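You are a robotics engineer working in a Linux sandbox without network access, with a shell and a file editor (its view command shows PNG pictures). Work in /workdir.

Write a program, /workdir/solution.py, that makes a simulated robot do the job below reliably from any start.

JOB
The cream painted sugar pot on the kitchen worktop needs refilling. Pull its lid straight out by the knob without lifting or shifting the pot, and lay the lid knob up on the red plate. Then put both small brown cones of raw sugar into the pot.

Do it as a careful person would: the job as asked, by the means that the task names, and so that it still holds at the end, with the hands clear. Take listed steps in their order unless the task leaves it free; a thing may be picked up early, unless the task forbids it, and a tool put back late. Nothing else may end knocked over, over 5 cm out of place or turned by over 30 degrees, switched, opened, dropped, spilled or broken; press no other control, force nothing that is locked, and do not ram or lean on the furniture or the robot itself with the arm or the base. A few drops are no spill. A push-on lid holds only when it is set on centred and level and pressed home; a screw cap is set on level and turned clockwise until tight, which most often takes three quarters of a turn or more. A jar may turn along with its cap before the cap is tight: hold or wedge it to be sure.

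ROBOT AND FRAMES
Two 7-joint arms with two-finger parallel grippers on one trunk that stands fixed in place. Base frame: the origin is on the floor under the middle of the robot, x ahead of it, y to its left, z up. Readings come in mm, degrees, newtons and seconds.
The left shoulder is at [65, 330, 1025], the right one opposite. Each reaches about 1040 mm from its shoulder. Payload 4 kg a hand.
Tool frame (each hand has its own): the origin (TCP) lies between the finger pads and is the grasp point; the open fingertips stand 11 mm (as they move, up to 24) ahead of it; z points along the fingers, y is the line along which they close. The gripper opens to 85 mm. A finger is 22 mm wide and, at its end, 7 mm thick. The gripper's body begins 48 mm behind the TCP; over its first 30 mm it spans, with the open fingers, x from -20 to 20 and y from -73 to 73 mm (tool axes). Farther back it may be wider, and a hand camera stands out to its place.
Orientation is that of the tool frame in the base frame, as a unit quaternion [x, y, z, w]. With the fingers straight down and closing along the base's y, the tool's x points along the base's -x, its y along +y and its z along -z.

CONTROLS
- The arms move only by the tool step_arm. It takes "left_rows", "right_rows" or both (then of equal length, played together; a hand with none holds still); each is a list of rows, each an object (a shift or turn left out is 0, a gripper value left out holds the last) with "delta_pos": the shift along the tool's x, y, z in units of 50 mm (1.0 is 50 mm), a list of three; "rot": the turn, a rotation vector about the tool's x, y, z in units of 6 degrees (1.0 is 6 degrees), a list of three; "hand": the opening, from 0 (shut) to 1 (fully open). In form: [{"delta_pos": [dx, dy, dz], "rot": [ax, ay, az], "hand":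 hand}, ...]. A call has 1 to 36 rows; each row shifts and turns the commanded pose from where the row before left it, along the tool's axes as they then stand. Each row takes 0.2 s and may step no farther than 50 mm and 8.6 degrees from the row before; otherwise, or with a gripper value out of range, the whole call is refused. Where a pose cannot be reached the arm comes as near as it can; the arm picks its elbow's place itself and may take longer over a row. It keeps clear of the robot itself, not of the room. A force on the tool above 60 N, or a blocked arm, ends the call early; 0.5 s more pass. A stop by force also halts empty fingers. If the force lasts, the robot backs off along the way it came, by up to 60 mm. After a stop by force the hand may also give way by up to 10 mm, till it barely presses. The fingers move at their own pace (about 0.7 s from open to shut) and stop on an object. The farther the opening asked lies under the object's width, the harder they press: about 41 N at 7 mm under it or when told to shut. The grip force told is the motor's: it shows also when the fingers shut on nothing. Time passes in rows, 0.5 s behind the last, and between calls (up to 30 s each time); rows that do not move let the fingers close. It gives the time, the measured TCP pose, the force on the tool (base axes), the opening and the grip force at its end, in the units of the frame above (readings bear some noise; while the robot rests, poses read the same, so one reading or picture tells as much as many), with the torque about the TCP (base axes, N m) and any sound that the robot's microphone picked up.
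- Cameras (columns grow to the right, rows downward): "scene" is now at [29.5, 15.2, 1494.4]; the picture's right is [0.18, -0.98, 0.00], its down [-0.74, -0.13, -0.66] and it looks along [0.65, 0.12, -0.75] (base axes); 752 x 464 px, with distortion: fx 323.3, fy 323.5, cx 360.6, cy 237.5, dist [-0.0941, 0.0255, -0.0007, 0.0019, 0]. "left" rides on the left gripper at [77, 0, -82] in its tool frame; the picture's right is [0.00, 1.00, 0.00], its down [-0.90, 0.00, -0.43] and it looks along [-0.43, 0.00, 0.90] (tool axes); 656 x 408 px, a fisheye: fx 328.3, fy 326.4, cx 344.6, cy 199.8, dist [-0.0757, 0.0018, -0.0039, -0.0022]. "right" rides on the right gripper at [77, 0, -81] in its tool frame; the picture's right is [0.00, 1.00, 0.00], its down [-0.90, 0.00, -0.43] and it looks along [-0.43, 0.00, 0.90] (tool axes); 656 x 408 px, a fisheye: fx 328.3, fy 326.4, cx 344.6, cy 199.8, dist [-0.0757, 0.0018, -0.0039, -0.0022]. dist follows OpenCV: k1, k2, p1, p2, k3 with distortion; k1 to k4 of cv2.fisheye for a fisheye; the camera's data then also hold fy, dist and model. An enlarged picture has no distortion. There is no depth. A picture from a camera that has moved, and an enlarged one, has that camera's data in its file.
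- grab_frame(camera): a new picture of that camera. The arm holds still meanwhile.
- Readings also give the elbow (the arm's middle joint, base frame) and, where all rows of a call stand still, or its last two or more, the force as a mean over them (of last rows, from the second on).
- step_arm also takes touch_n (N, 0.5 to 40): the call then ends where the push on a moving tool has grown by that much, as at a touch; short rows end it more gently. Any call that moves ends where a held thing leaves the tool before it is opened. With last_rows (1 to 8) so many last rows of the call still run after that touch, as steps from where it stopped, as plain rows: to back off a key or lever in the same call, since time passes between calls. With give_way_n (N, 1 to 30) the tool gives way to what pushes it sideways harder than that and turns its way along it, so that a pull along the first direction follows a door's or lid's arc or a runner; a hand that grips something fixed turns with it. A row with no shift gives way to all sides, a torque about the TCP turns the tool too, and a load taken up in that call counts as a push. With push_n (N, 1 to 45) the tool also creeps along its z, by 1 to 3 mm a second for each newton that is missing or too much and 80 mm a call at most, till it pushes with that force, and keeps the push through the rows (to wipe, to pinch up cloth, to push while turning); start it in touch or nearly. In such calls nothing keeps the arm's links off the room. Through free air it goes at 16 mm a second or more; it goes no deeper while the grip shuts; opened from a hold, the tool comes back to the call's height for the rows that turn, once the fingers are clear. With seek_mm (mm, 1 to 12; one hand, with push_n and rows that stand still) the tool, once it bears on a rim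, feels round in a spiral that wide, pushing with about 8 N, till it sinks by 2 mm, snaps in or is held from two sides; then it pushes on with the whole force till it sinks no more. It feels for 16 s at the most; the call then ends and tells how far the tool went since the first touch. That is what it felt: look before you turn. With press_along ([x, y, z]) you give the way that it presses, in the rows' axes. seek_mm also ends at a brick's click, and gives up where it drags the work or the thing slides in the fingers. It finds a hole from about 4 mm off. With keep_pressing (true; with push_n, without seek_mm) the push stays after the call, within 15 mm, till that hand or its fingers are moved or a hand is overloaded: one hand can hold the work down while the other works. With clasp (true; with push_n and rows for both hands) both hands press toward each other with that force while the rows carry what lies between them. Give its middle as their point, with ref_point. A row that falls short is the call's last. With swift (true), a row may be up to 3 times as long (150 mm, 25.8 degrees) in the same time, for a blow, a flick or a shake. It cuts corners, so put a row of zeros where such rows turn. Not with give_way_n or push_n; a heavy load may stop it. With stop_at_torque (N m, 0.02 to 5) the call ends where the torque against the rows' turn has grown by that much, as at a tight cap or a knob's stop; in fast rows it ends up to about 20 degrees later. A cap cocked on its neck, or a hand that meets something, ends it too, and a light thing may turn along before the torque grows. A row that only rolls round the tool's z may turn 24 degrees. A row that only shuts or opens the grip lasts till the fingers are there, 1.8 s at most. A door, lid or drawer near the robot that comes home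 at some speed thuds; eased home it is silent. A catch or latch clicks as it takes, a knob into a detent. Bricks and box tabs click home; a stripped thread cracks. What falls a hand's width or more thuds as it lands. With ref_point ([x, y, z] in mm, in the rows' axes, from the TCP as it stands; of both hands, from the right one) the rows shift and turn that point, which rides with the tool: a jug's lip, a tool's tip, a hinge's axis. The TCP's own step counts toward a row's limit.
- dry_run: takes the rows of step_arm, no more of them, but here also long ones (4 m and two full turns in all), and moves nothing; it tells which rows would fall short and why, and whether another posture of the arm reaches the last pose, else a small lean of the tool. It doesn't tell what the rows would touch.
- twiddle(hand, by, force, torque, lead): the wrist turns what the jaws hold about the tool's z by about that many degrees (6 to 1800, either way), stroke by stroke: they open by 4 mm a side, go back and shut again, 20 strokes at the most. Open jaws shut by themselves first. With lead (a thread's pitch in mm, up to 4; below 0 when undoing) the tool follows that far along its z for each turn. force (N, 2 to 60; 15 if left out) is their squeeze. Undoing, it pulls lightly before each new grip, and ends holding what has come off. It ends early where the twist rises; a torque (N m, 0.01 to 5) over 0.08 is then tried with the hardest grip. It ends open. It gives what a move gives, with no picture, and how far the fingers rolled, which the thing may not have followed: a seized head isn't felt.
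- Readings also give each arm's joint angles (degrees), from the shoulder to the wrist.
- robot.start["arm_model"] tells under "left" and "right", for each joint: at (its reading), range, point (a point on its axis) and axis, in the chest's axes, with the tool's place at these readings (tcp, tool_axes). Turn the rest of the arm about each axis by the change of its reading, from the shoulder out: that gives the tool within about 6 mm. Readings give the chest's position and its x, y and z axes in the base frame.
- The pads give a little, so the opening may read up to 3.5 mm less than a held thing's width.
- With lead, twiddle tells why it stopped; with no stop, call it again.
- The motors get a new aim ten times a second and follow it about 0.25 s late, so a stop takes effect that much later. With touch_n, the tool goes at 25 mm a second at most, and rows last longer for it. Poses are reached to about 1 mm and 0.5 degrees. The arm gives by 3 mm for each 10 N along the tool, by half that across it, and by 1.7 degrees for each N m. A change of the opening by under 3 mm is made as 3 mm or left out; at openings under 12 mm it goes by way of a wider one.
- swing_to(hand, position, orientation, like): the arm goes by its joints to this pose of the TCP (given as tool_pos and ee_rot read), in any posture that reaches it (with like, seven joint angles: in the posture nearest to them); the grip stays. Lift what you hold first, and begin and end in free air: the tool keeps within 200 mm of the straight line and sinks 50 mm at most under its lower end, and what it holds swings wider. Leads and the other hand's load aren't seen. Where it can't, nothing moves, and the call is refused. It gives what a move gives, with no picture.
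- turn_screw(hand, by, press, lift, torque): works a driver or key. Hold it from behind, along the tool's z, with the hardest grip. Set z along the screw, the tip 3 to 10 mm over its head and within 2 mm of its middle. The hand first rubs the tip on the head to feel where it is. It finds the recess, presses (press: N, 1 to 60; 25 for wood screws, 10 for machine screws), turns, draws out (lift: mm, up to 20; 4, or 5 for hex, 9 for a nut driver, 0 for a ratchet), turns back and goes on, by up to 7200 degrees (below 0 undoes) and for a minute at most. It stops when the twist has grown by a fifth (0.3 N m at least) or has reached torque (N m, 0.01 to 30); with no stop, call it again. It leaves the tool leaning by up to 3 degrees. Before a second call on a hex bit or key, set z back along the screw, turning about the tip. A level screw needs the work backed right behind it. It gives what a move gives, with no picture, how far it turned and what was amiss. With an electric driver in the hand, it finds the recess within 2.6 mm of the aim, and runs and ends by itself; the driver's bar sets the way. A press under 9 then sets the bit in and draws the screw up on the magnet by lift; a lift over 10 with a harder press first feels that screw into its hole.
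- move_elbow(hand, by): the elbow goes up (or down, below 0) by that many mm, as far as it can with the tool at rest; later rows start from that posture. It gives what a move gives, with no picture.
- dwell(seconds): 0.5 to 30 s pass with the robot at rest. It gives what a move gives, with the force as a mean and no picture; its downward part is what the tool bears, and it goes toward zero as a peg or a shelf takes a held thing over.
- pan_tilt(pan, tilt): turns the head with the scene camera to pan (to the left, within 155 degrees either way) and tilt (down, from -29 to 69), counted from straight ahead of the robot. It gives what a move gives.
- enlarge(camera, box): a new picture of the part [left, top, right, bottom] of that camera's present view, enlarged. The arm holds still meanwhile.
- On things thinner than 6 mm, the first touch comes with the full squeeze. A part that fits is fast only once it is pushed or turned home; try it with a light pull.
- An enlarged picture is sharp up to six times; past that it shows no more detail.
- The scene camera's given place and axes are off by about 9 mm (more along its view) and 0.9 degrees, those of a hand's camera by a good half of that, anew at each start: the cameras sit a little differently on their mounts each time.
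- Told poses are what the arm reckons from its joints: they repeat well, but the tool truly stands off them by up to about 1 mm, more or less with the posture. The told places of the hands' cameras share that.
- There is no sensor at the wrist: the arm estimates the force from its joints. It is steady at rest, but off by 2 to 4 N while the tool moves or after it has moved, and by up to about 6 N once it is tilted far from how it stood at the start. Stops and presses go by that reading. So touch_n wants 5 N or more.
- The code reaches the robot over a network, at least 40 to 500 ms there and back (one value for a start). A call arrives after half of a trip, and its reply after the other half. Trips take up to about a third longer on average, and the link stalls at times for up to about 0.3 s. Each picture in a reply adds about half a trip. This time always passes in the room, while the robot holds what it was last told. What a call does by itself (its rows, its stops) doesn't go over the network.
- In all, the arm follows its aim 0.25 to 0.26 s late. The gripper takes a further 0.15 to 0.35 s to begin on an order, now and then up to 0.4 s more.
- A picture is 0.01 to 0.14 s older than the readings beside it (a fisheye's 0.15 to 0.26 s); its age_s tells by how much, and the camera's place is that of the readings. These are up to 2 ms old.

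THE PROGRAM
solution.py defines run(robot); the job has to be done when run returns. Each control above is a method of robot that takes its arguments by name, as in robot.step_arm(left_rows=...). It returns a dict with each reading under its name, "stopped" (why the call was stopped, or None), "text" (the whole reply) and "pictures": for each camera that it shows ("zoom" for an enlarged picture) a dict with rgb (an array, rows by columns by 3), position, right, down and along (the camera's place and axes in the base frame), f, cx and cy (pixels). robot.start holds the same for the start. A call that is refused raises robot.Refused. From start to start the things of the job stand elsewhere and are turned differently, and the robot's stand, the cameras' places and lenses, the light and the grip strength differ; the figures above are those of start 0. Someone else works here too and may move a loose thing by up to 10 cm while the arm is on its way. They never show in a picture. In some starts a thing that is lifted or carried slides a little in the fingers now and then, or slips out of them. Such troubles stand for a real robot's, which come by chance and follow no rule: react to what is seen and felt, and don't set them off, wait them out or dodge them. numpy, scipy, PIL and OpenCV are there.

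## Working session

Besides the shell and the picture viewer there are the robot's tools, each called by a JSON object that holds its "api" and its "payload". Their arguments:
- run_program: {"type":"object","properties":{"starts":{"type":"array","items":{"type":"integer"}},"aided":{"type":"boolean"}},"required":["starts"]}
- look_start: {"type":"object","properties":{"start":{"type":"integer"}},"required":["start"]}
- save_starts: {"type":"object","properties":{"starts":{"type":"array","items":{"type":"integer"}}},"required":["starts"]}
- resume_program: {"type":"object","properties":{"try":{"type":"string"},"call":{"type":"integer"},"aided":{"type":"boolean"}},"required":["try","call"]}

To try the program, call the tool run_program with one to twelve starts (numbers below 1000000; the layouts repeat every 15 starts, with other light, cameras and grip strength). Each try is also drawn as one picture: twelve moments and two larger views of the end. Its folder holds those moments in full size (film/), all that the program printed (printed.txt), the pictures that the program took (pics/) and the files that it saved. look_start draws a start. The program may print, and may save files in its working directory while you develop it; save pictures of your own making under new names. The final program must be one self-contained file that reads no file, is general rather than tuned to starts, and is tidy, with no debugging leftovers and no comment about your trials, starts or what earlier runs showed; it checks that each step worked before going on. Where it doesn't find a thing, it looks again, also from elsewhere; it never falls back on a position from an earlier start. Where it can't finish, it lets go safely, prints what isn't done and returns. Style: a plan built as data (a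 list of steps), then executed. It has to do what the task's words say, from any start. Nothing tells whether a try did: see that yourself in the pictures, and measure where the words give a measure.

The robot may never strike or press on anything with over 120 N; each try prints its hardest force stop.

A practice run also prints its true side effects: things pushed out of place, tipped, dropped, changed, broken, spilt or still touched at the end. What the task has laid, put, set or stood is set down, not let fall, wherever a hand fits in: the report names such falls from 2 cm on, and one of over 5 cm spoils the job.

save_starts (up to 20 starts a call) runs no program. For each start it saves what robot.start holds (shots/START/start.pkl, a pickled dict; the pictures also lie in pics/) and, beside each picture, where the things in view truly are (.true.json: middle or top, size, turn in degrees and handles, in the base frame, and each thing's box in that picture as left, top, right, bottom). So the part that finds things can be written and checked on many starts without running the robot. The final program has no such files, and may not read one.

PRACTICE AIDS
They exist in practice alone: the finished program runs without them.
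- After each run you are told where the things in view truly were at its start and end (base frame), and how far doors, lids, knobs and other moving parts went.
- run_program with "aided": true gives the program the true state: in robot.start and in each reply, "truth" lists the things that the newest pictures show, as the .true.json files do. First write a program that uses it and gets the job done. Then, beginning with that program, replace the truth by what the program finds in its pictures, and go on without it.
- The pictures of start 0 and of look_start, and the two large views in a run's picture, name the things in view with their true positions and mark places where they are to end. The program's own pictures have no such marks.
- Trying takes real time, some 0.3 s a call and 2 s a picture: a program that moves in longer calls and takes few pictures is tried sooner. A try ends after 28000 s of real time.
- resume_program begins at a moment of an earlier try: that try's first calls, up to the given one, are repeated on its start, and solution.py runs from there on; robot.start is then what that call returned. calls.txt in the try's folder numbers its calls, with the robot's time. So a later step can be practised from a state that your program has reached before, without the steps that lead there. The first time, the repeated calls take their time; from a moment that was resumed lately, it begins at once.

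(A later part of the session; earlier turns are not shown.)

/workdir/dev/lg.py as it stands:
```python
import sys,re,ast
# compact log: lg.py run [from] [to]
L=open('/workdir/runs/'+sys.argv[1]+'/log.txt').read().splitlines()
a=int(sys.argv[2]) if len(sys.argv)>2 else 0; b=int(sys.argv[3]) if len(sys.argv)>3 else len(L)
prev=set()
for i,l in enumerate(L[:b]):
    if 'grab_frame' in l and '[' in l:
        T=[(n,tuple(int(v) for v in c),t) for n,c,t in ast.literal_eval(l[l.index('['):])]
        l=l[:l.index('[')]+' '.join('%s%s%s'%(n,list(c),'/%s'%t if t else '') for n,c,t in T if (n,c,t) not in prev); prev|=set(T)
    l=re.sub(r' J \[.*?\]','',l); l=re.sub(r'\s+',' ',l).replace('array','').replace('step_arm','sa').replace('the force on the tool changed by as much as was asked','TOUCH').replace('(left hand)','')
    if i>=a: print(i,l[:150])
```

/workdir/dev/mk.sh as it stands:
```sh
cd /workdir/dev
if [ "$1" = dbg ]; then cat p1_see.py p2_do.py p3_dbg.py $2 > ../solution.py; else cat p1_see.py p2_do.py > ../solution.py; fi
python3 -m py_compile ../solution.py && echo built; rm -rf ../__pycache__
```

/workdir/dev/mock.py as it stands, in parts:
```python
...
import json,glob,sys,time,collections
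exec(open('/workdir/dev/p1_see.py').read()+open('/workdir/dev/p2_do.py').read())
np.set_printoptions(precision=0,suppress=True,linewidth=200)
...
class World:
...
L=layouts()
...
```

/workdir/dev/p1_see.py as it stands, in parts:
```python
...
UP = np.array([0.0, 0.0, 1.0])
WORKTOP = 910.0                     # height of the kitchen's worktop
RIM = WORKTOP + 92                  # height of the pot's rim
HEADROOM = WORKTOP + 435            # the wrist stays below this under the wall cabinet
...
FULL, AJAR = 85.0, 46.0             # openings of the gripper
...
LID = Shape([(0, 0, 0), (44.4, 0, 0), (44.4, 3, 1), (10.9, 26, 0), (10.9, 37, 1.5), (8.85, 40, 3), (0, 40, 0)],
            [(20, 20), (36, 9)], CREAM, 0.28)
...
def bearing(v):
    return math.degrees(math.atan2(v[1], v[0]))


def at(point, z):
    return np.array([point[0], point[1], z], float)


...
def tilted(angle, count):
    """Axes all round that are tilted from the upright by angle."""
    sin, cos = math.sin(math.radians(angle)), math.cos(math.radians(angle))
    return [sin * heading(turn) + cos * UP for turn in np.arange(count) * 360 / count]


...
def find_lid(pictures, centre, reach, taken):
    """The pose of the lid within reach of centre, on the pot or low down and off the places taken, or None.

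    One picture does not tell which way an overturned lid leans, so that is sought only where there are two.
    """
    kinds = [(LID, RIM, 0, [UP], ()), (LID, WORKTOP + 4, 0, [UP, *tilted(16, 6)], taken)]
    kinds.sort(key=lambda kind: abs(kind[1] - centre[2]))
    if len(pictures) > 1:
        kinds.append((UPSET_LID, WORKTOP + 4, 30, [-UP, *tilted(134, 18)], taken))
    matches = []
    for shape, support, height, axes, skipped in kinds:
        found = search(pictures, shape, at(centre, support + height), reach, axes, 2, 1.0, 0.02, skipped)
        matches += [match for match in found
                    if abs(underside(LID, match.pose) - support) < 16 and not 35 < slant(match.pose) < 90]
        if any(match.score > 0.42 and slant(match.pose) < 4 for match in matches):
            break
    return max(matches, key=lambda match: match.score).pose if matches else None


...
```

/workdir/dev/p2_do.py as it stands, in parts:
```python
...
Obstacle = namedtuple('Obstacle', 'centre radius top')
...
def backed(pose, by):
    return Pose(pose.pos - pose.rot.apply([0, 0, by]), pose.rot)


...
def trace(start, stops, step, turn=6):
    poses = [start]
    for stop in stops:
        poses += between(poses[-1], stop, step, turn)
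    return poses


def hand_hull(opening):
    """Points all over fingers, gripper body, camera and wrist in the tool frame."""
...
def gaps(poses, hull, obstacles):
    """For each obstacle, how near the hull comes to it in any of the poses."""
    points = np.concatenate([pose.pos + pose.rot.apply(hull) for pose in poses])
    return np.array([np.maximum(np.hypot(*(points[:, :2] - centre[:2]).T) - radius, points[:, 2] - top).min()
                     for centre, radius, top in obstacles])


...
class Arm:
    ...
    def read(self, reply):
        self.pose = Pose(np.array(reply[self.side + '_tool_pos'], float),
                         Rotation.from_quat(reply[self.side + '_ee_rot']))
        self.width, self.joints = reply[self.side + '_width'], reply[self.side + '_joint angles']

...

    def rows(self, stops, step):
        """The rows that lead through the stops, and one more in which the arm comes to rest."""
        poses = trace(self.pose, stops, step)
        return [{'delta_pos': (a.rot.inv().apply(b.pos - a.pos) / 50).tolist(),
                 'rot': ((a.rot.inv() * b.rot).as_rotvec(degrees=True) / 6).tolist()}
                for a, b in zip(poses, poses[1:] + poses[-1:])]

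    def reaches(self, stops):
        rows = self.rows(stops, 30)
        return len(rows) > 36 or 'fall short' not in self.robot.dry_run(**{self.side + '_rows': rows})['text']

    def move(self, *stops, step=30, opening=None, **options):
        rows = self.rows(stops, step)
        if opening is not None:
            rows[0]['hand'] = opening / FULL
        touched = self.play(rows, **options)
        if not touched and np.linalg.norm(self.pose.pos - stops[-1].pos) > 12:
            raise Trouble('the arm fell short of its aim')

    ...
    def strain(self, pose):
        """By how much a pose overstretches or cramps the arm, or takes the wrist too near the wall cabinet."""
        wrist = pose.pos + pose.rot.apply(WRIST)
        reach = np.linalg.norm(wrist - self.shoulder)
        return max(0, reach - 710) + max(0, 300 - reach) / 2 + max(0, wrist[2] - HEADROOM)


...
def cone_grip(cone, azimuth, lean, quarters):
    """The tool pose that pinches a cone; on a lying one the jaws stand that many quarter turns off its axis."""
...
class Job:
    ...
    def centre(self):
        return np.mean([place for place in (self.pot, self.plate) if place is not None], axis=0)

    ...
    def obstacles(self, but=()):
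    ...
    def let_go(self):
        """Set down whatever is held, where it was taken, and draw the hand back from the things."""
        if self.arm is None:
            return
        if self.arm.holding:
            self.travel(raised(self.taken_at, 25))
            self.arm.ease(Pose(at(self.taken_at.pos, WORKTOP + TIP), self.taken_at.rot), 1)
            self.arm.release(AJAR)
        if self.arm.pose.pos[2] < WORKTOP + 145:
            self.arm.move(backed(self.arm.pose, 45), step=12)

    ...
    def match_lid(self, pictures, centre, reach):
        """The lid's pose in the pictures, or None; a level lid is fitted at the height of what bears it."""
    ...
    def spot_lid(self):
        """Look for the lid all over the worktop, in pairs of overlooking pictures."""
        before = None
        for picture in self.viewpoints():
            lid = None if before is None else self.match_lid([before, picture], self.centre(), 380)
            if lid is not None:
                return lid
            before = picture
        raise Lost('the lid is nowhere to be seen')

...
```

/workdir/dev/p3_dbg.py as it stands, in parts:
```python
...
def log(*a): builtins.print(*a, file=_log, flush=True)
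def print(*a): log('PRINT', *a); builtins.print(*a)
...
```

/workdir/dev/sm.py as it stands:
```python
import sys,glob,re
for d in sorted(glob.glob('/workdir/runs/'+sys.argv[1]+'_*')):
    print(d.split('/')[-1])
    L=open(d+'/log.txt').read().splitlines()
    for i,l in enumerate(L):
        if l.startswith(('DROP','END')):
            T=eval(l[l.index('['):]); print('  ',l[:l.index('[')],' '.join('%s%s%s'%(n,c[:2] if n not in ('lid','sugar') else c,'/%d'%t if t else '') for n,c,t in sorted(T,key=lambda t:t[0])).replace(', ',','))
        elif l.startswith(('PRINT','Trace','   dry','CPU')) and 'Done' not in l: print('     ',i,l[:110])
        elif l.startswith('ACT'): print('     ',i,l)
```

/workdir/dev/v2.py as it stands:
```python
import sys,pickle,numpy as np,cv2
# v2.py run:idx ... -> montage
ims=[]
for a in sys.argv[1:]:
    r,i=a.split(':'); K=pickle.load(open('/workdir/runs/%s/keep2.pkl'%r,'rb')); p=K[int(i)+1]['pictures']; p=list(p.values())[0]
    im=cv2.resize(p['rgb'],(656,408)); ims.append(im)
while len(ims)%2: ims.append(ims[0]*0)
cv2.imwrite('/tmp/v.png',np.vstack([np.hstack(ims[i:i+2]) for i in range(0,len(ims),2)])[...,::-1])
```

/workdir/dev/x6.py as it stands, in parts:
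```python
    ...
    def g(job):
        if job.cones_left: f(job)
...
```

```bash
cd /workdir/dev; python3 v2.py 031_start204:19 031_start204:20 031_start204:24 031_start204:25 031_start204:27 031_start204:28; grep -n "grab_frame \(1[7-9]\|2[0-8]\) " ../runs/031_start204/log.txt | cut -c1-200
```

```text
121:   grab_frame 17  [('lid', [766.0, 325.0, 930.0], 134), ('plate', [745.0, 182.0, 918.0], 0), ('sugar', [692.0, 356.0, 928.0], 0), ('pot', [781.0, 455.0, 956.0], 0), ('sugar', [602.0, 477.0, 928.0]
146:   grab_frame 18  [('lid', [753.0, 183.0, 936.0], 0), ('plate', [745.0, 182.0, 918.0], 0), ('sugar', [692.0, 356.0, 928.0], 0), ('pot', [781.0, 455.0, 956.0], 0), ('sugar', [602.0, 477.0, 928.0], 
152:   grab_frame 19  [('lid', [753.0, 183.0, 936.0], 0), ('plate', [745.0, 182.0, 918.0], 0), ('sugar', [692.0, 356.0, 928.0], 0), ('pot', [781.0, 455.0, 956.0], 0), ('sugar', [602.0, 477.0, 928.0], 
163:   grab_frame 20  []
168:   grab_frame 21  []
173:   grab_frame 22  []
175:   grab_frame 23  []
182:   grab_frame 24  []
185:   grab_frame 25  []
204:   grab_frame 26  [('lid', [788.0, 301.0, 930.0], 134), ('plate', [745.0, 182.0, 918.0], 0), ('sugar', [692.0, 356.0, 928.0], 0), ('pot', [781.0, 455.0, 956.0], 0), ('sugar', [602.0, 477.0, 928.0]
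207:   grab_frame 27  [('lid', [788.0, 301.0, 930.0], 134), ('plate', [745.0, 182.0, 918.0], 0), ('sugar', [692.0, 356.0, 928.0], 0), ('pot', [781.0, 455.0, 956.0], 0), ('sugar', [602.0, 477.0, 928.0]
228:   grab_frame 28  [('lid', [774.0, 183.0, 947.0], 0), ('plate', [691.0, 202.0, 918.0], 0), ('sugar', [692.0, 356.0, 928.0], 0), ('pot', [781.0, 455.0, 956.0], 0), ('sugar', [602.0, 477.0, 928.0], 
```

View /tmp/v.png

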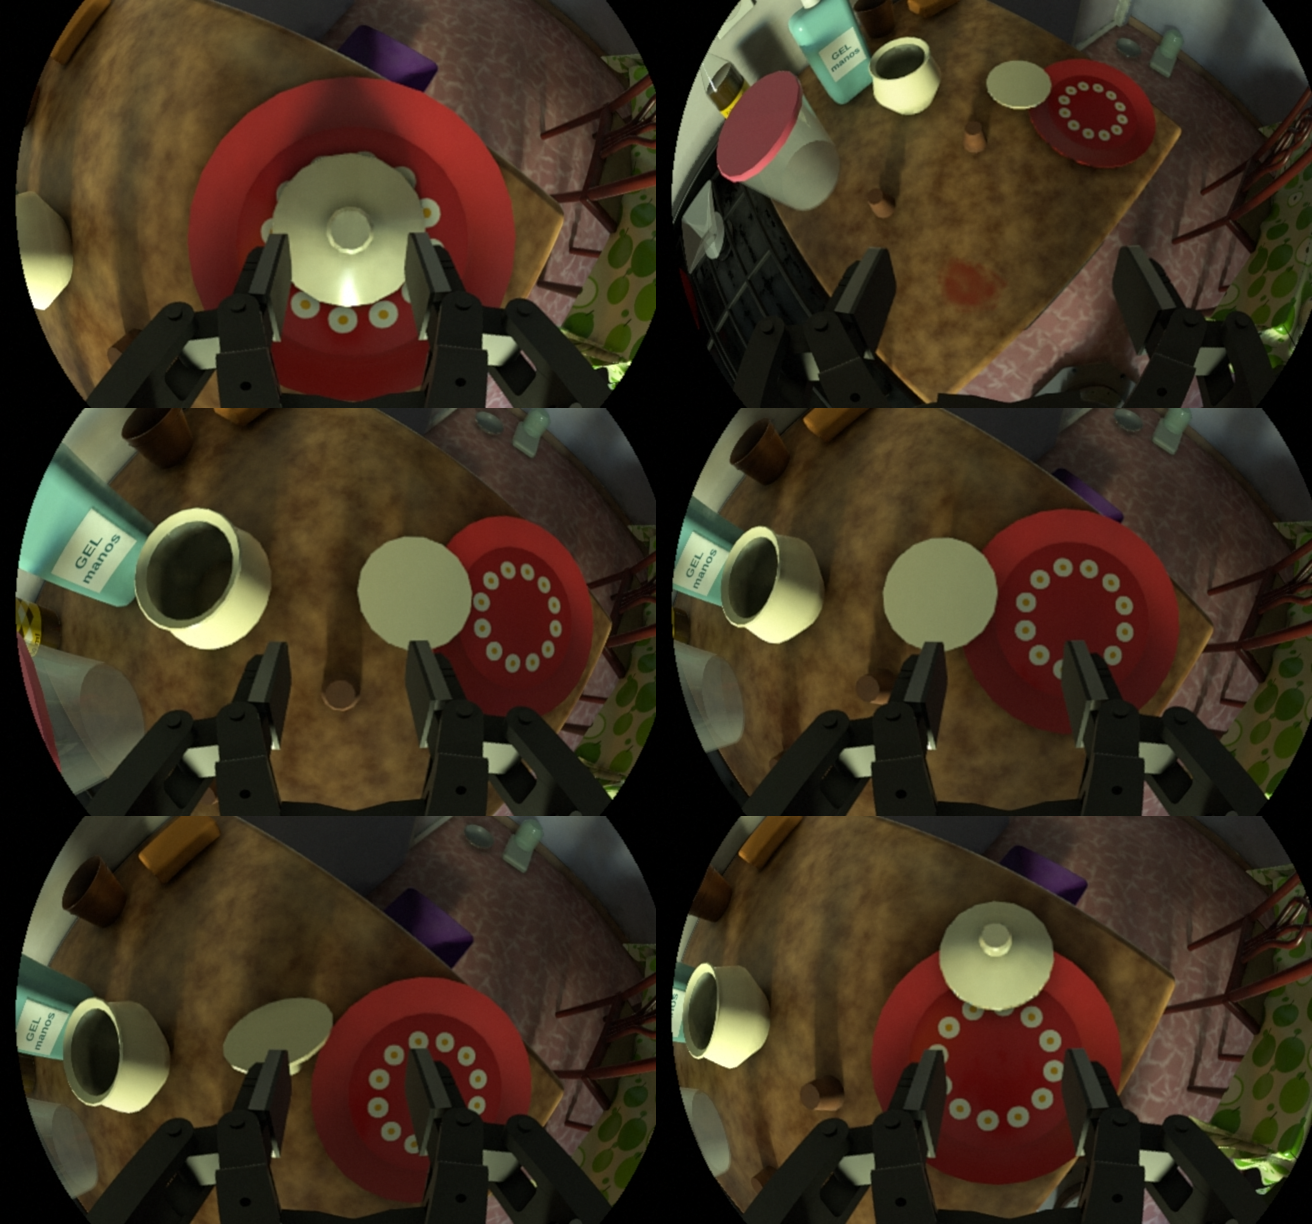

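```bash
cd /workdir/dev; python3 - <<'E'
s=open('p1_see.py').read()
s=s.replace('''    """The pose of the lid within reach of centre, on the pot or low down and off the places taken, or None.

    One picture does not tell which way an overturned lid leans, so that is sought only where there are two.
    """
    kinds = [(LID, RIM, 0, [UP], ()), (LID, WORKTOP + 4, 0, [UP, *tilted(16, 6)], taken)]
    kinds.sort(key=lambda kind: abs(kind[1] - centre[2]))
''','''    """The pose of the lid within reach of centre, or None; low down it is sought only off the places taken.

    It is sought on the pot where centre lies that high, and overturned where two pictures can tell how it leans.
    """
    kinds = [(LID, RIM, 0, [UP], ())] if centre[2] > RIM - 20 else []
    kinds.append((LID, WORKTOP + 4, 0, [UP, *tilted(16, 6)], taken))
''')
open('p1_see.py','w').write(s)
s=open('p2_do.py').read()
s=s.replace("self.match_lid([before, picture], self.centre(), 380)","self.match_lid([before, picture], at(self.centre(), RIM), 380)")
s=s.replace('''    def rows(self, stops, step):
        """The rows that lead through the stops, and one more in which the arm comes to rest."""
        poses = trace(self.pose, stops, step)''','''    def rows(self, stops, step, turn=6):
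        """The rows that lead through the stops, and one more in which the arm comes to rest."""
        poses = trace(self.pose, stops, step, turn)''')
s=s.replace('''        rows = self.rows(stops, 30)
        return len(rows) > 36 or 'fall short' not in self.robot.dry_run(**{self.side + '_rows': rows})['text']''','''        return 'fall short' not in self.robot.dry_run(**{self.side + '_rows': self.rows(stops, 50, 10)})['text']''')
s=s.replace('''        return max(0, reach - 710) + max(0, 300 - reach) / 2 + max(0, wrist[2] - HEADROOM)''','''        return np.interp(reach, [0, 300, 710, 725, 1000], [150, 0, 0, 15, 4000]) + max(0, wrist[2] - HEADROOM)''')
s=s.replace('''        if self.arm.pose.pos[2] < WORKTOP + 145:
            self.arm.move(backed(self.arm.pose, 45), step=12)''','''        if self.arm.pose.pos[2] < WORKTOP + 145 and self.arm.reaches([backed(self.arm.pose, 45)]):
            self.arm.move(backed(self.arm.pose, 45), step=12)''')
open('p2_do.py','w').write(s)
E
export OMP_NUM_THREADS=1; python3 mock.py lid 0 600 | grep "room\|way\| of "; python3 mock.py cone 0 600; python3 - <<'E'
# wrist reach vs joint 4 and 'fell short' in logs
import re,glob,ast,numpy as np
mx=0
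for f in glob.glob('/workdir/runs/02[78]_*/log.txt'):
    for m in re.findall(r'J (\[.*?\])',open(f).read()):
        J=ast.literal_eval(m); 
        if J[3]<45: print(f.split('/')[-2],J)
E
```

```text
122 2 over [641. 311.] [100, 255, 224, 161] {} lid tip: there is no room for the hand
127 7 over [839. 412.] [93, 271, 138, 209] {} lid tip: there is no room for the hand
271 1 over [229. 878.] [99, 252, 107, 313] {} lid tip: there is no room for the hand
293 8 over [836. 330.] [95, 328, 199, 168] {} lid tip: there is no room for the hand
349 4 over [698. 453.] [97, 156, 127, 252] {} lid tip: there is no room for the hand
399 9 up [772. 552.] [100, 131, 3310, 371] {'pot': (0, 'lid take_lid')} lid lay_lid: there is no clear way for the hand
400 10 up [958. 454.] [99, 315, 3263, 301] {'pot': (-8, 'lid take_lid')} lid lay_lid: there is no clear way for the hand
430 10 over [904. 312.] [93, 372, 3409, 157] {} lid tip: there is no room for the hand
441 6 over [909. 354.] [94, 313, 3372, 195] {} lid tip: there is no room for the hand
522 12 over [660. 372.] [117, 233, 222, 191] {} lid tip: there is no room for the hand
580 10 over [777. 367.] [104, 263, 3446, 161] {} lid tip: there is no room for the hand
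595 10 over [928. 268.] [143, 422, 3429, 153] {} lid tip: there is no room for the hand
53 of 600 cpu [0.05, 0.15, 0.44]
54 9 180 [754. 390.] [67, 245, 3443, 208] {'pot': (1, 'cone take')} 
1 of 600 cpu [0.13, 0.25, 0.3]
027_start141 [-4, 48, -12, 36, 11, 71, -4]
027_start141 [-8, 46, -26, 44, 22, 68, -9]
027_start141 [-8, 46, -26, 44, 22, 68, -10]
027_start141 [-10, 46, -30, 44, 26, 69, -10]
027_start141 [-11, 47, -34, 44, 30, 69, -12]
027_start141 [-11, 47, -34, 44, 30, 70, -12]
027_start141 [-9, 46, -30, 44, 26, 69, -10]
027_start141 [-10, 46, -31, 44, 27, 69, -11]
027_start70 [-4, 46, 1, 41, -1, 58, 1]
027_start70 [-5, 49, 1, 40, -1, 56, 1]
027_start70 [-5, 49, 1, 40, -1, 56, 0]
027_start70 [-5, 50, 1, 34, -1, 61, 0]
027_start70 [-4, 51, 2, 33, -2, 67, 0]
027_start70 [-4, 50, 2, 36, -2, 64, 1]
027_start70 [-5, 52, 2, 36, -2, 61, 1]
027_start70 [-4, 56, 2, 33, -2, 61, 1]
027_start70 [-4, 56, 2, 33, -2, 61, 1]
027_start70 [-4, 51, 2, 36, -2, 63, 1]
027_start70 [-4, 45, 2, 43, -2, 62, 1]
027_start70 [-4, 51, 3, 32, -3, 67, 1]
027_start70 [-4, 50, 3, 38, -3, 63, 1]
027_start70 [-4, 53, 4, 35, -3, 62, 1]
027_start70 [-4, 56, 3, 33, -4, 61, 1]
027_start70 [-4, 56, 3, 33, -4, 61, 1]
027_start70 [-4, 51, 3, 36, -3, 63, 1]
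027_start70 [-4, 45, 3, 43, -3, 62, 1]
```

```bash
cd /workdir/dev; sh mk.sh dbg x6.py
```

```text
built
```

{"api": "run_program", "payload": {"starts": [230,231,234,236,239,241,247,253], "aided": true}}

```text
start 230: the program ran to its end; ended at 278 s after 205 calls; force stops 0; side effects: none; picture: runs/032_start230/film.png
truly, at the start (base frame, mm): sugar pot lid middle [711.0, 405.0, 1022.0], turned -65.0 degrees; stall plate middle [779.0, 187.0, 918.0], turned -124.0 degrees; small cone of raw sugar middle [531.0, 272.0, 928.0], turned -44.0 degrees; painted sugar pot middle [711.0, 405.0, 956.0], turned -65.0 degrees; small cone of raw sugar middle [388.0, 428.0, 928.0], turned 164.0 degrees; back right burner knob middle [265.0, 463.0, 845.0], turned to -0.0 degrees (shut 0.0, open 160.0); tub lid middle [653.0, 611.0, 1066.0], turned -135.0 degrees; front right burner knob middle [194.0, 534.0, 845.0], turned to 0.0 degrees (shut 0.0, open 160.0); storage tub middle [653.0, 611.0, 985.0], turned -135.0 degrees
truly, at the end (base frame, mm): sugar pot lid middle [779.0, 188.0, 936.0], turned -83.0 degrees; stall plate middle [779.0, 187.0, 918.0], turned -124.0 degrees; small cone of raw sugar middle [718.0, 390.0, 928.0], turned -94.0 degrees; painted sugar pot middle [711.0, 405.0, 956.0], turned -66.0 degrees; small cone of raw sugar middle [709.0, 424.0, 938.0], turned 167.0 degrees; tub lid middle [653.0, 611.0, 1066.0], turned -135.0 degrees; jar of mayonnaise middle [304.0, -502.0, 845.0], turned -115.0 degrees; storage tub middle [653.0, 611.0, 985.0], turned -135.0 degrees; hand gel pump middle [805.0, 550.0, 1172.0], slid to -0.0 (shut 0.0, open 14.0); back right burner knob middle [265.0, 463.0, 845.0], turned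 to -0.0 degrees (shut 0.0, open 160.0)
truly, parts that move: back right burner knob turns from 0 (shut) to 160 (open) degrees: -0 at the start, -0 to -0 on the way, -0 at the end; front right burner knob turns from 0 (shut) to 160 (open) degrees: 0 at the start, 0 to 0 on the way, 0 at the end; hand gel pump slides from 0 (shut) to 14 (open) mm: -0 at the start, -0 to -0 on the way, -0 at the end; back middle burner knob turns from 0 (shut) to 160 (open) degrees: 0 at the start, 0 to 0 on the way, 0 at the end; oven knob turns from 0 (shut) to 210 (open) degrees: -0 at the start, -0 to -0 on the way, -0 at the end
Done: the lid lies on the plate and both cones are in the pot.

start 231: the program ran to its end; ended at 278 s after 214 calls; force stops 0; side effects: none; picture: runs/032_start231/film.png
truly, at the start (base frame, mm): sugar pot lid middle [816.0, 363.0, 1022.0], turned -135.0 degrees; stall plate middle [809.0, 187.0, 918.0], turned -135.0 degrees; small cone of raw sugar middle [564.0, 387.0, 928.0], turned -45.0 degrees; painted sugar pot middle [816.0, 363.0, 956.0], turned -135.0 degrees; small cone of raw sugar middle [717.0, 385.0, 928.0], turned 124.0 degrees; back right burner knob middle [336.0, 463.0, 845.0], turned to -0.0 degrees (shut 0.0, open 160.0); front right burner knob middle [265.0, 534.0, 845.0], turned to 0.0 degrees (shut 0.0, open 160.0)
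truly, at the end (base frame, mm): sugar pot lid middle [809.0, 186.0, 936.0], turned -149.0 degrees; stall plate middle [809.0, 187.0, 918.0], turned -135.0 degrees; small cone of raw sugar middle [817.0, 380.0, 928.0], turned -76.0 degrees; painted sugar pot middle [817.0, 364.0, 956.0], turned -135.0 degrees; small cone of raw sugar middle [818.0, 351.0, 928.0], turned 52.0 degrees; tub lid middle [689.0, 576.0, 1066.0], turned -135.0 degrees; hand gel pump middle [840.0, 515.0, 1172.0], slid to -0.0 (shut 0.0, open 14.0); storage tub middle [689.0, 576.0, 985.0], turned -135.0 degrees; jar of mayonnaise middle [375.0, -502.0, 845.0], turned -115.0 degrees; back right burner knob middle [336.0, 463.0, 845.0], turned to -0.0 degrees (shut 0.0, open 160.0); hand gel bottle middle [851.0, 526.0, 1020.0], turned -45.0 degrees
truly, parts that move: back right burner knob turns from 0 (shut) to 160 (open) degrees: -0 at the start, -0 to -0 on the way, -0 at the end; front right burner knob turns from 0 (shut) to 160 (open) degrees: 0 at the start, 0 to 0 on the way, 0 at the end; hand gel pump slides from 0 (shut) to 14 (open) mm: -0 at the start, -0 to -0 on the way, -0 at the end; back middle burner knob turns from 0 (shut) to 160 (open) degrees: 0 at the start, 0 to 0 on the way, 0 at the end
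cycle: the cone has moved
Done: the lid lies on the plate and both cones are in the pot.

start 234: the program ran to its end; ended at 652 s after 485 calls; force stops 0; side effects: none; picture: runs/032_start234/film.png
truly, at the start (base frame, mm): sugar pot lid middle [781.0, 452.0, 1022.0], turned 144.0 degrees; stall plate middle [745.0, 182.0, 918.0], turned 40.0 degrees; small cone of raw sugar middle [692.0, 356.0, 928.0], turned -144.0 degrees; painted sugar pot middle [781.0, 452.0, 956.0], turned 144.0 degrees; small cone of raw sugar middle [602.0, 477.0, 928.0], turned -150.0 degrees; tub lid middle [657.0, 614.0, 1066.0], turned -135.0 degrees; back right burner knob middle [265.0, 463.0, 845.0], turned to -0.0 degrees (shut 0.0, open 160.0); storage tub middle [657.0, 614.0, 985.0], turned -135.0 degrees; front right burner knob middle [194.0, 534.0, 845.0], turned to 0.0 degrees (shut 0.0, open 160.0)
truly, at the end (base frame, mm): sugar pot lid middle [744.0, 180.0, 936.0], turned 122.0 degrees; stall plate middle [745.0, 182.0, 918.0], turned 40.0 degrees; small cone of raw sugar middle [722.0, 489.0, 928.0], turned -100.0 degrees; painted sugar pot middle [781.0, 452.0, 956.0], turned 144.0 degrees; small cone of raw sugar middle [774.0, 456.0, 932.0], turned -159.0 degrees; tub lid middle [657.0, 614.0, 1066.0], turned -135.0 degrees; storage tub middle [657.0, 614.0, 985.0], turned -135.0 degrees; jar of mayonnaise middle [304.0, -502.0, 845.0], turned -115.0 degrees; back right burner knob middle [265.0, 463.0, 845.0], turned to -0.0 degrees (shut 0.0, open 160.0)
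truly, parts that move: back right burner knob turns from 0 (shut) to 160 (open) degrees: -0 at the start, -0 to -0 on the way, -0 at the end; front right burner knob turns from 0 (shut) to 160 (open) degrees: 0 at the start, 0 to 0 on the way, 0 at the end; hand gel pump slides from 0 (shut) to 14 (open) mm: -0 at the start, -0 to -0 on the way, -0 at the end
cycle: the cone has moved
put the first cone into the pot: there is no room for the hand
put the first cone into the pot: there is no room for the hand
put the first cone into the pot: there is no room for the hand
put the first cone into the pot: there is no room for the hand
put the first cone into the pot: there is no room for the hand
cycle: there is no room for the hand
cycle: there is no room for the hand
cycle: there is no room for the hand
cycle: there is no room for the hand
cycle: there is no room for the hand
cycle: there is no room for the hand
Not done: cycle; cycle; put the second cone into the pot; see that the lid still lies on the plate; take the hand clear; end

start 236: the program ran to its end; ended at 332 s after 282 calls; force stops 0; side effects: none; picture: runs/032_start236/film.png
truly, at the start (base frame, mm): sugar pot lid middle [753.0, 445.0, 1022.0], turned 47.0 degrees; stall plate middle [786.0, 246.0, 918.0], turned -135.0 degrees; small cone of raw sugar middle [650.0, 407.0, 928.0], turned 60.0 degrees; painted sugar pot middle [753.0, 445.0, 956.0], turned 47.0 degrees; small cone of raw sugar middle [611.0, 528.0, 928.0], turned -44.0 degrees; back right burner knob middle [300.0, 498.0, 845.0], turned to -0.0 degrees (shut 0.0, open 160.0); front right burner knob middle [229.0, 569.0, 845.0], turned to 0.0 degrees (shut 0.0, open 160.0); tub lid middle [666.0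, 635.0, 1066.0], turned -135.0 degrees; back middle burner knob middle [155.0, 643.0, 845.0], turned to 0.0 degrees (shut 0.0, open 160.0)
truly, at the end (base frame, mm): sugar pot lid middle [786.0, 247.0, 936.0], turned 31.0 degrees; stall plate middle [786.0, 246.0, 918.0], turned -135.0 degrees; small cone of raw sugar middle [769.0, 447.0, 932.0], turned 58.0 degrees; painted sugar pot middle [754.0, 445.0, 956.0], turned 46.0 degrees; small cone of raw sugar middle [742.0, 439.0, 936.0], turned -102.0 degrees; tub lid middle [666.0, 635.0, 1066.0], turned -135.0 degrees; jar of mayonnaise middle [339.0, -467.0, 845.0], turned -115.0 degrees; storage tub middle [666.0, 635.0, 985.0], turned -135.0 degrees; hand gel pump middle [817.0, 574.0, 1172.0], slid to -0.0 (shut 0.0, open 14.0); back right burner knob middle [300.0, 498.0, 845.0], turned to -0.0 degrees (shut 0.0, open 160.0)
truly, parts that move: back right burner knob turns from 0 (shut) to 160 (open) degrees: -0 at the start, -0 to -0 on the way, -0 at the end; front right burner knob turns from 0 (shut) to 160 (open) degrees: 0 at the start, 0 to 0 on the way, 0 at the end; back middle burner knob turns from 0 (shut) to 160 (open) degrees: 0 at the start, 0 to 0 on the way, 0 at the end; hand gel pump slides from 0 (shut) to 14 (open) mm: -0 at the start, -0 to -0 on the way, -0 at the end
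put the first cone into the pot: it slipped out of the fingers
put the second cone into the pot: no new cone shows in the pot
put the second cone into the pot: it slipped out of the fingers
put the second cone into the pot: no new cone shows in the pot
Done: the lid lies on the plate and both cones are in the pot.

start 239: the program ran to its end; ended at 965 s after 637 calls; force stops 0; side effects: none; picture: runs/032_start239/film.png
truly, at the start (base frame, mm): sugar pot lid middle [733.0, 351.0, 1022.0], turned -135.0 degrees; stall plate middle [725.0, 174.0, 918.0], turned -135.0 degrees; small cone of raw sugar middle [593.0, 271.0, 928.0], turned 78.0 degrees; painted sugar pot middle [733.0, 351.0, 956.0], turned -135.0 degrees; small cone of raw sugar middle [614.0, 382.0, 928.0], turned -79.0 degrees; tub lid middle [605.0, 563.0, 1066.0], turned -135.0 degrees; back right burner knob middle [265.0, 463.0, 845.0], turned to -0.0 degrees (shut 0.0, open 160.0); storage tub middle [605.0, 563.0, 985.0], turned -135.0 degrees; front right burner knob middle [194.0, 534.0, 845.0], turned to 0.0 degrees (shut 0.0, open 160.0)
truly, at the end (base frame, mm): sugar pot lid middle [726.0, 174.0, 936.0], turned -150.0 degrees; stall plate middle [726.0, 174.0, 918.0], turned -135.0 degrees; painted sugar pot middle [733.0, 351.0, 956.0], turned -135.0 degrees; small cone of raw sugar middle [670.0, 355.0, 930.0], turned -137.0 degrees; tub lid middle [605.0, 563.0, 1066.0], turned -135.0 degrees; storage tub middle [605.0, 563.0, 985.0], turned -135.0 degrees; jar of mayonnaise middle [304.0, -502.0, 845.0], turned -115.0 degrees; back right burner knob middle [265.0, 463.0, 845.0], turned to -0.0 degrees (shut 0.0, open 160.0); hand gel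 bottle middle [768.0, 513.0, 1020.0], turned -45.0 degrees
truly, parts that move: back right burner knob turns from 0 (shut) to 160 (open) degrees: -0 at the start, -0 to -0 on the way, -0 at the end; front right burner knob turns from 0 (shut) to 160 (open) degrees: 0 at the start, 0 to 0 on the way, 0 at the end; hand gel pump slides from 0 (shut) to 14 (open) mm: -0 at the start, -0 to -0 on the way, -0 at the end; back middle burner knob turns from 0 (shut) to 160 (open) degrees: 0 at the start, 0 to 0 on the way, 0 at the end
cycle: it slipped out of the fingers
put the second cone into the pot: the cone has moved
put the second cone into the pot: the cone has moved
put the second cone into the pot: the cone has moved
put the second cone into the pot: the cone is not where it was
put the second cone into the pot: the cone is not where it was
put the second cone into the pot: the cone has moved
put the second cone into the pot: the cone has moved
put the second cone into the pot: the cone is not where it was
put the second cone into the pot: the cone is not where it was
put the second cone into the pot: the cone has moved
Not done: put the second cone into the pot; see that the lid still lies on the plate; take the hand clear; end

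start 241: the program ran to its end; ended at 252 s after 214 calls; force stops 0; side effects: none; picture: runs/032_start241/film.png
truly, at the start (base frame, mm): sugar pot lid middle [220.0, 779.0, 1022.0], turned -90.0 degrees; stall plate middle [341.0, 586.0, 918.0], turned -113.0 degrees; small cone of raw sugar middle [185.0, 642.0, 928.0], turned 144.0 degrees; painted sugar pot middle [220.0, 779.0, 956.0], turned -90.0 degrees; small cone of raw sugar middle [53.0, 584.0, 928.0], turned -48.0 degrees; jar of mayonnaise middle [520.0, -190.0, 845.0], turned -70.0 degrees
truly, at the end (base frame, mm): sugar pot lid middle [341.0, 586.0, 936.0], turned -148.0 degrees; stall plate middle [341.0, 586.0, 918.0], turned -113.0 degrees; small cone of raw sugar middle [224.0, 781.0, 932.0], turned 164.0 degrees; painted sugar pot middle [220.0, 780.0, 956.0], turned -90.0 degrees; small cone of raw sugar middle [219.0, 779.0, 968.0], turned -24.0 degrees; hand gel pump middle [130.0, 903.0, 1172.0], slid to -0.0 (shut 0.0, open 14.0); tub lid middle [-20.0, 839.0, 1066.0], turned -90.0 degrees; jar of mayonnaise middle [520.0, -190.0, 845.0], turned -70.0 degrees; hand gel bottle middle [130.0, 919.0, 1020.0], turned 0.0 degrees; storage tub middle [-20.0, 839.0, 985.0], turned -90.0 degrees
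truly, parts that move: hand gel pump slides from 0 (shut) to 14 (open) mm: -0 at the start, -0 to -0 on the way, -0 at the end; back right burner knob turns from 0 (shut) to 160 (open) degrees: -0 at the start, -0 to -0 on the way, -0 at the end; front right burner knob turns from 0 (shut) to 160 (open) degrees: 0 at the start, 0 to 0 on the way, 0 at the end
cycle: the cone has moved
Done: the lid lies on the plate and both cones are in the pot.

start 247: the program ran to its end; ended at 244 s after 198 calls; force stops 0; side effects: none; picture: runs/032_start247/film.png
truly, at the start (base frame, mm): sugar pot lid middle [751.0, 444.0, 1022.0], turned -62.0 degrees; stall plate middle [768.0, 217.0, 918.0], turned -135.0 degrees; small cone of raw sugar middle [596.0, 442.0, 928.0], turned 169.0 degrees; painted sugar pot middle [751.0, 444.0, 956.0], turned -62.0 degrees; small cone of raw sugar middle [564.0, 398.0, 928.0], turned -139.0 degrees; back right burner knob middle [300.0, 498.0, 845.0], turned to -0.0 degrees (shut 0.0, open 160.0); front right burner knob middle [229.0, 569.0, 845.0], turned to 0.0 degrees (shut 0.0, open 160.0); tub lid middle [648.0, 605.0, 1066.0], turned -135.0 degrees; storage tub middle [648.0, 605.0, 985.0], turned -135.0 degrees; back middle burner knob middle [155.0, 643.0, 845.0], turned to 0.0 degrees (shut 0.0, open 160.0)
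truly, at the end (base frame, mm): sugar pot lid middle [769.0, 217.0, 936.0], turned -80.0 degrees; stall plate middle [768.0, 217.0, 918.0], turned -135.0 degrees; small cone of raw sugar middle [743.0, 459.0, 933.0], turned 11.0 degrees; painted sugar pot middle [751.0, 444.0, 956.0], turned -61.0 degrees; small cone of raw sugar middle [746.0, 427.0, 928.0], turned 84.0 degrees; tub lid middle [648.0, 605.0, 1066.0], turned -135.0 degrees; hand gel pump middle [799.0, 545.0, 1172.0], slid to -0.0 (shut 0.0, open 14.0); storage tub middle [648.0, 605.0, 985.0], turned -135.0 degrees; jar of mayonnaise middle [340.0, -467.0, 845.0], turned -115.0 degrees; back right burner knob middle [300.0, 498.0, 845.0], turned to -0.0 degrees (shut 0.0, open 160.0); hand gel bottle middle [810.0, 556.0, 1020.0], turned -45.0 degrees
truly, parts that move: back right burner knob turns from 0 (shut) to 160 (open) degrees: -0 at the start, -0 to -0 on the way, -0 at the end; front right burner knob turns from 0 (shut) to 160 (open) degrees: 0 at the start, 0 to 0 on the way, 0 at the end; back middle burner knob turns from 0 (shut) to 160 (open) degrees: 0 at the start, 0 to 0 on the way, 0 at the end; hand gel pump slides from 0 (shut) to 14 (open) mm: -0 at the start, -0 to -0 on the way, -0 at the end
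Done: the lid lies on the plate and both cones are in the pot.

start 253: the program ran to its end; ended at 323 s after 237 calls; force stops 0; side effects: none; picture: runs/032_start253/film.png
truly, at the start (base frame, mm): sugar pot lid middle [801.0, 480.0, 1022.0], turned 147.0 degrees; stall plate middle [803.0, 252.0, 918.0], turned -135.0 degrees; small cone of raw sugar middle [478.0, 441.0, 928.0], turned 24.0 degrees; painted sugar pot middle [801.0, 480.0, 956.0], turned 147.0 degrees; small cone of raw sugar middle [560.0, 420.0, 928.0], turned 6.0 degrees; back right burner knob middle [300.0, 498.0, 845.0], turned to -0.0 degrees (shut 0.0, open 160.0); front right burner knob middle [229.0, 569.0, 845.0], turned to 0.0 degrees (shut 0.0, open 160.0); tub lid middle [683.0, 641.0, 1066.0], turned -135.0 degrees
truly, at the end (base frame, mm): sugar pot lid middle [804.0, 252.0, 936.0], turned 129.0 degrees; stall plate middle [803.0, 252.0, 918.0], turned -135.0 degrees; small cone of raw sugar middle [811.0, 470.0, 928.0], turned 131.0 degrees; painted sugar pot middle [801.0, 480.0, 956.0], turned 147.0 degrees; small cone of raw sugar middle [793.0, 495.0, 928.0], turned -118.0 degrees; tub lid middle [691.0, 649.0, 1066.0], turned -129.0 degrees; hand gel pump middle [834.0, 580.0, 1172.0], slid to -0.0 (shut 0.0, open 14.0); jar of mayonnaise middle [340.0, -467.0, 845.0], turned -115.0 degrees; storage tub middle [691.0, 649.0, 985.0], turned -129.0 degrees; back right burner knob middle [300.0, 498.0, 845.0], turned to -0.0 degrees (shut 0.0, open 160.0); hand gel bottle middle [846.0, 591.0, 1020.0], turned -45.0 degrees
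truly, parts that move: back right burner knob turns from 0 (shut) to 160 (open) degrees: -0 at the start, -0 to -0 on the way, -0 at the end; front right burner knob turns from 0 (shut) to 160 (open) degrees: 0 at the start, 0 to 0 on the way, 0 at the end; hand gel pump slides from 0 (shut) to 14 (open) mm: -0 at the start, -0 to -0 on the way, -0 at the end; back middle burner knob turns from 0 (shut) to 160 (open) degrees: 0 at the start, 0 to 0 on the way, 0 at the end
cycle: the cone has moved
put the second cone into the pot: no new cone shows in the pot
Done: the lid lies on the plate and both cones are in the pot.
```

```bash
cd /workdir/dev; python3 sm.py 032 | sed 's/lid\[[0-9,]*\] plate\[[0-9,]*\] //' | grep -v "CPU\|no room"; grep -n "find_cones\|choose" ../runs/032_start239/log.txt | tail -22 | cut -c1-220; python3 lg.py 032_start253 | grep "tub\|TOUCH" | tail -12
```

```text
032_start230
   DROP 4  pot[711,405] sugar[549,327,924]/99 sugar[388,428,928]
   DROP 1  pot[711,405] sugar[605,371,924]/99 sugar[388,428,928]
   DROP 4  pot[711,405] sugar[690,235,924]/99 sugar[388,428,928]
   DROP 1  pot[711,405] sugar[721,395,928]/99 sugar[609,385,928]
   DROP 2  pot[711,405] sugar[721,395,928]/99 sugar[594,380,928]
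   END  pot[711,405] sugar[718,390,928]/99 sugar[709,424,938]/60
032_start231
      66 PRINT cycle: the cone has moved
   DROP 3  pot[816,363] sugar[564,387,928] sugar[700,347,928]
   DROP 4  pot[816,363] sugar[564,387,928] sugar[689,347,924]/99
   DROP 4  pot[816,363] sugar[634,380,924]/99 sugar[567,264,924]/99
   DROP 3  pot[816,364] sugar[814,358,928]/99 sugar[673,318,924]/99
   DROP 2  pot[816,364] sugar[814,358,928]/99 sugar[741,329,924]/99
   END  pot[817,364] sugar[817,380,928]/99 sugar[818,351,928]/99
032_start234
      66 PRINT cycle: the cone has moved
   DROP 2  pot[781,452] sugar[675,413,928] sugar[602,477,928]
   DROP 2  pot[781,452] sugar[658,438,928] sugar[602,477,928]
   DROP 2  pot[781,452] sugar[722,489,928] sugar[602,477,928]
      860 PRINT Not done: cycle; cycle; put the second cone into the pot; see that the lid still lies on the plate; take
032_start236
   DROP 2  pot[753,445] sugar[647,414,928] sugar[611,528,928]
   DROP 3  pot[753,445] sugar[633,412,928] sugar[611,528,928]
   DROP 4  pot[754,445] sugar[674,418,928] sugar[611,528,928]
      172 PRINT put the first cone into the pot: it slipped out of the fingers
   DROP 4  pot[754,445] sugar[755,445,932] sugar[599,498,924]/99
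   DROP 4  pot[754,445] sugar[755,445,932] sugar[668,464,924]/99
      310 PRINT put the second cone into the pot: no new cone shows in the pot
      337 PRINT put the second cone into the pot: it slipped out of the fingers
      373 PRINT put the second cone into the pot: no new cone shows in the pot
   END  pot[754,445] sugar[769,447,932] sugar[742,439,936]/16
032_start239
   DROP 4  pot[733,351] sugar[593,271,928] sugar[564,391,924]/99
   DROP 1  pot[733,351] sugar[625,309,928] sugar[564,391,924]/99
      140 PRINT cycle: it slipped out of the fingers
   DROP 2  pot[733,351] sugar[638,321,928] sugar[620,355,924]/99
   DROP 3  pot[733,351] sugar[722,354,932] sugar[630,359,924]/99
   DROP 4  pot[733,351] sugar[722,354,932] sugar[670,355,930]/169
      366 PRINT put the second cone into the pot: the cone has moved
      445 PRINT put the second cone into the pot: the cone has moved
      526 PRINT put the second cone into the pot: the cone has moved
      602 PRINT put the second cone into the pot: the cone is not where it was
      675 PRINT put the second cone into the pot: the cone is not where it was
      753 PRINT put the second cone into the pot: the cone has moved
      834 PRINT put the second cone into the pot: the cone has moved
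      908 PRINT put the second cone into the pot: the cone is not where it was
      981 PRINT put the second cone into the pot: the cone is not where it was
      1059 PRINT put the second cone into the pot: the cone has moved
      1063 PRINT Not done: put the second cone into the pot; see that the lid still lies on the plate; take the hand clea
032_start241
   DROP 4  pot[220,779] sugar[204,710,928] sugar[53,584,928]
      100 PRINT cycle: the cone has moved
   DROP 1  pot[220,779] sugar[154,677,928] sugar[53,584,928]
   DROP 3  pot[220,779] sugar[180,687,928] sugar[53,584,928]
   DROP 4  pot[220,779] sugar[224,781,932] sugar[165,647,924]/99
   DROP 3  
   END  pot[220,780] sugar[224,781,932] sugar[219,779,968]/180
032_start247
   DROP 2  pot[751,444] sugar[638,434,928] sugar[516,484,928]
   DROP 4  pot[751,444] sugar[501,440,928] sugar[516,484,928]
   DROP 2  pot[751,444] sugar[501,440,928] sugar[638,452,928]
   DROP 1  pot[751,444] sugar[642,439,928] sugar[746,435,928]/99
   DROP 4  pot[751,444] sugar[655,436,928] sugar[746,435,928]/99
   END  pot[751,444] sugar[743,459,933]/86 sugar[746,427,928]/99
032_start253
      68 PRINT cycle: the cone has moved
   DROP 1  pot[801,480] sugar[478,441,928] sugar[700,441,928]
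   DROP 3  pot[801,480] sugar[478,441,928] sugar[682,443,924]/99
   DROP 2  pot[801,480] sugar[478,441,928] sugar[704,435,924]/99
   DROP 3  pot[801,480] sugar[720,533,928] sugar[802,490,928]/99
   DROP 1  pot[801,480] sugar[678,498,924]/99 sugar[802,490,928]/99
      307 PRINT put the second cone into the pot: no new cone shows in the pot
   END  pot[801,480] sugar[811,470,928]/99 sugar[793,495,928]/99
1007:     find_cones -> [] 1.0s
1009:     find_cones -> [] 1.1s
1013:     find_cones -> [] 1.4s
1015:     find_cones -> [] 1.0s
1017:     find_cones -> [] 0.8s
1019:     find_cones -> [] 1.1s
1021:     find_cones -> [] 0.5s
1023:     find_cones -> [] 1.0s
1027:     find_cones -> [] 1.4s
1029:     find_cones -> [] 0.9s
1031:     find_cones -> [array([669.1, 355.8, 928. ,   0. ,   0. ,  -1. ,  35.3])] 0.9s
1033:     find_cones -> [] 1.0s
1035:     find_cones -> [] 0.9s
1039:     find_cones -> [] 1.2s
1041:     find_cones -> [] 0.8s
1043:     find_cones -> [array([678.4, 370.6, 923.8,   0.4,   0.7,  -0.7,  40.8])] 0.7s
1045:     find_cones -> [] 0.3s
1047:     find_cones -> [array([495.7, 155.8, 923.8,  -0.7,  -0.7,  -0.1,  37.1])] 1.1s
1050:     choose [ 0. 30.  0.]
1054:     find_cones -> [array([502.1, 147.5, 923.8,  -0.7,  -0.7,  -0.1,  35.7])] 1.2s
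1055:     choose [0. 0. 1.]
1059:     find_cones -> [] 0.1s
39  sa 8 t 43.8 pos [796.6, 253.3, 967.8] F [-0.2, -2.0, 0.5] w 21.8 g 36.0 stopped in row 8 : TOUCH; the commanded pose now lies on the row's line, as f
```

```bash
cd /workdir/dev; python3 lg.py 032_start239 296 372 | grep -v "== \|-> \[\] \|enlarge"; python3 lg.py 032_start234 | grep -n -B14 "no room" | head -24; grep "find -> \[" ../runs/032_start234/log.txt | head -8
```

```text
299  find_cones -> [([668.9, 355.6, 928. , 0. , 0. , -1. , 35.1])] 0.7s
304  sa 6 t 306.7 pos [438.1, 222.5, 1187.1] F [2.4, -0.4, 3.1] w 85.3 g 0.1 
305  grab_frame 76 
311  find_cones -> [([678.7, 359.4, 923.8, -0.8, 0. , -0.6, 37.6])] 0.7s
316  sa 4 t 316.6 pos [415.3, 295.0, 1191.1] F [2.1, 0.0, 0.4] w 85.3 g 0.1 
317  grab_frame 82 
330  sa 7 t 328.0 pos [462.6, 461.7, 1187.6] F [2.3, 0.0, -0.2] w 85.3 g 0.1 
331  grab_frame 89 
342  sa 13 t 339.5 pos [427.1, 122.3, 1187.3] F [2.1, 0.5, 1.7] w 85.3 g 0.0 
343  grab_frame 95 
347  find_cones -> [([407.7, 236.6, 923.8, -0.4, -0.9, -0.3, 37.3])] 0.9s
349  find_cones -> [([674.5, 358.8, 923.8, -0.6, -0.8, 0.2, 36.2])] 0.6s
353  find_cones -> [([492.2, 158.3, 923.8, -0.7, -0.7, -0.1, 36.5])] 1.2s
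356  choose [ 0. 30. 0.]
357  sa 12 t 351.2 pos [605.5, 352.4, 1059.3] F [0.6, 1.1, 2.4] w 46.3 g 0.2 
358  grab_frame 101 
360  find_cones -> [([668. , 356.4, 928. , 0. , 0. , -1. , 49.3])] 1.0s
361  choose [-10. 12. 0.]
362  sa 5 t 355.8 pos [656.4, 357.1, 998.8] F [1.7, 0.5, 0.9] w 46.3 g 0.0 
363  grab_frame 103 
366 PRINT put the second cone into the pot: the cone has moved
368  sa 5 t 359.6 pos [647.0, 358.5, 1043.6] F [2.3, 0.8, 1.3] w 46.3 g 0.0 
371  sa 10 t 362.5 pos [452.5, 361.8, 1188.0] F [1.9, 0.7, -0.3] w 85.3 g 0.1 
171-170  grab_frame 38 
172-171 DROP 2 [('lid', [744, 180, 936], 0), ('plate', [745, 182, 918], 0), ('sugar', [722, 489, 928], 0), ('pot', [781, 452, 956], 0), ('sugar', [602, 477, 9
173-172 == look_for_cones
174-173  sa 4 t 157.0 pos [477.6, 391.9, 1187.4] F [1.4, -0.8, 2.8] w 84.7 g 0.1 
175-174  grab_frame 39 
176-175  enlarge 40 [194, 89, 453, 337] 
177-176  find_cones -> [([601.5, 473. , 928. , 0. , 0. , 1. , 62.7]), ([720.9, 484.9, 928. , 0. , 0. , 1. , 60.9])] 1.3s
178-177 == unwind
179-178 == take_cone
180-179  choose [10. 30. 0.]
181-180  sa 9 t 161.9 pos [661.3, 459.1, 1058.5] F [-0.5, -0.9, 0.3] w 45.8 g 0.1 
182-181  grab_frame 41 
183-182  enlarge 42 [171, 15, 524, 364] 
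184-183  find_cones -> [([722.4, 487.5, 928. , 0. , 0. , 1. , 55.5])] 0.9s
185:184 PRINT put the first cone into the pot: there is no room for the hand
186-185 == let_go
187-186 == unwind
188-187 == look_for_cones
189-188  sa 9 t 166.2 pos [476.9, 391.8, 1188.8] F [0.6, -3.3, 3.9] w 84.7 g 0.0 
190-189  grab_frame 43 
191-190  enlarge 44 [196, 89, 454, 336] 
192-191  find_cones -> [([601.5, 473.2, 928. , 0. , 0. , 1. , 62.4]), ([721. , 485.1, 928. , 0. , 0. , 1. , 60.5])] 1.3s
193-192 == unwind
194-193 == take_cone
     find -> [755.4 439.  910. ] 1.5s
     find -> [725.2 176.7 910. ] 0.2s
     find -> [777.8 448.3 910. ] 0.8s
     find -> [742.9 177.9 910. ] 0.3s
     find -> [656.3 613.  910. ] 0.3s
     find -> [829.  574.8 910. ] 0.4s
     find -> [744.  180.4 910. ] 0.1s
     find -> [744. 180. 910.] 0.1s
```

```bash
cd /workdir/dev; python3 v2.py 032_start239:102 032_start239:104 032_start239:100 032_start234:41; cat > mk2.py <<'E'
from mock import *
e=L[9]; c=np.r_[722.4,487.5,928,0,0,1]
w=World(e,[c],np.r_[at(e['stall plate'],916),UP]); j=w.job
j.clutter=[Obstacle(np.array([656.3,613,910]),79,1072),Obstacle(np.array([829,574.8,910]),52,1185)]
ahead=bearing(c[:3]-j.arm.shoulder); hull=hand_hull(AJAR); ob=j.obstacles()
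R=[]
for t in range(-90,91,10):
  for l in (0,6,12,18,25,32):
    p=cone_grip(c,ahead+t,l,0); wi=[backed(p,45),backed(p,22),p]; g=gaps(wi,hull,ob); R.append((g.min(),t,l,g,max(map(j.arm.strain,wi))))
for r in sorted(R,key=lambda r:-r[0])[:8]: print(round(r[0]),*r[1:])
E
python3 mk2.py
```

```text
7 -40 0 [  7.  20.  10.  10. 142. 182. 202.] 131.56244187958458
5 -30 0 [ 12.  16.   5.   8. 138. 193. 213.] 131.56244187958458
2 -50 0 [  2.  16.  10.  10. 135. 174. 191.] 131.56244187958458
0 -60 0 [  0.  18.   4.   7. 127. 174. 184.] 131.56244187958458
0 -30 6 [ -0.  15.   5.  12. 141. 196. 216.] 0.0
-1 -20 0 [  3.   0.  -1.   4. 137. 192. 212.] 131.56244187958458
-1 -70 0 [  2.  17.  -1.   3. 117. 165. 182.] 131.56244187958458
-2 -40 6 [ -2.  24.  10.  17. 146. 188. 208.] 0.0
```

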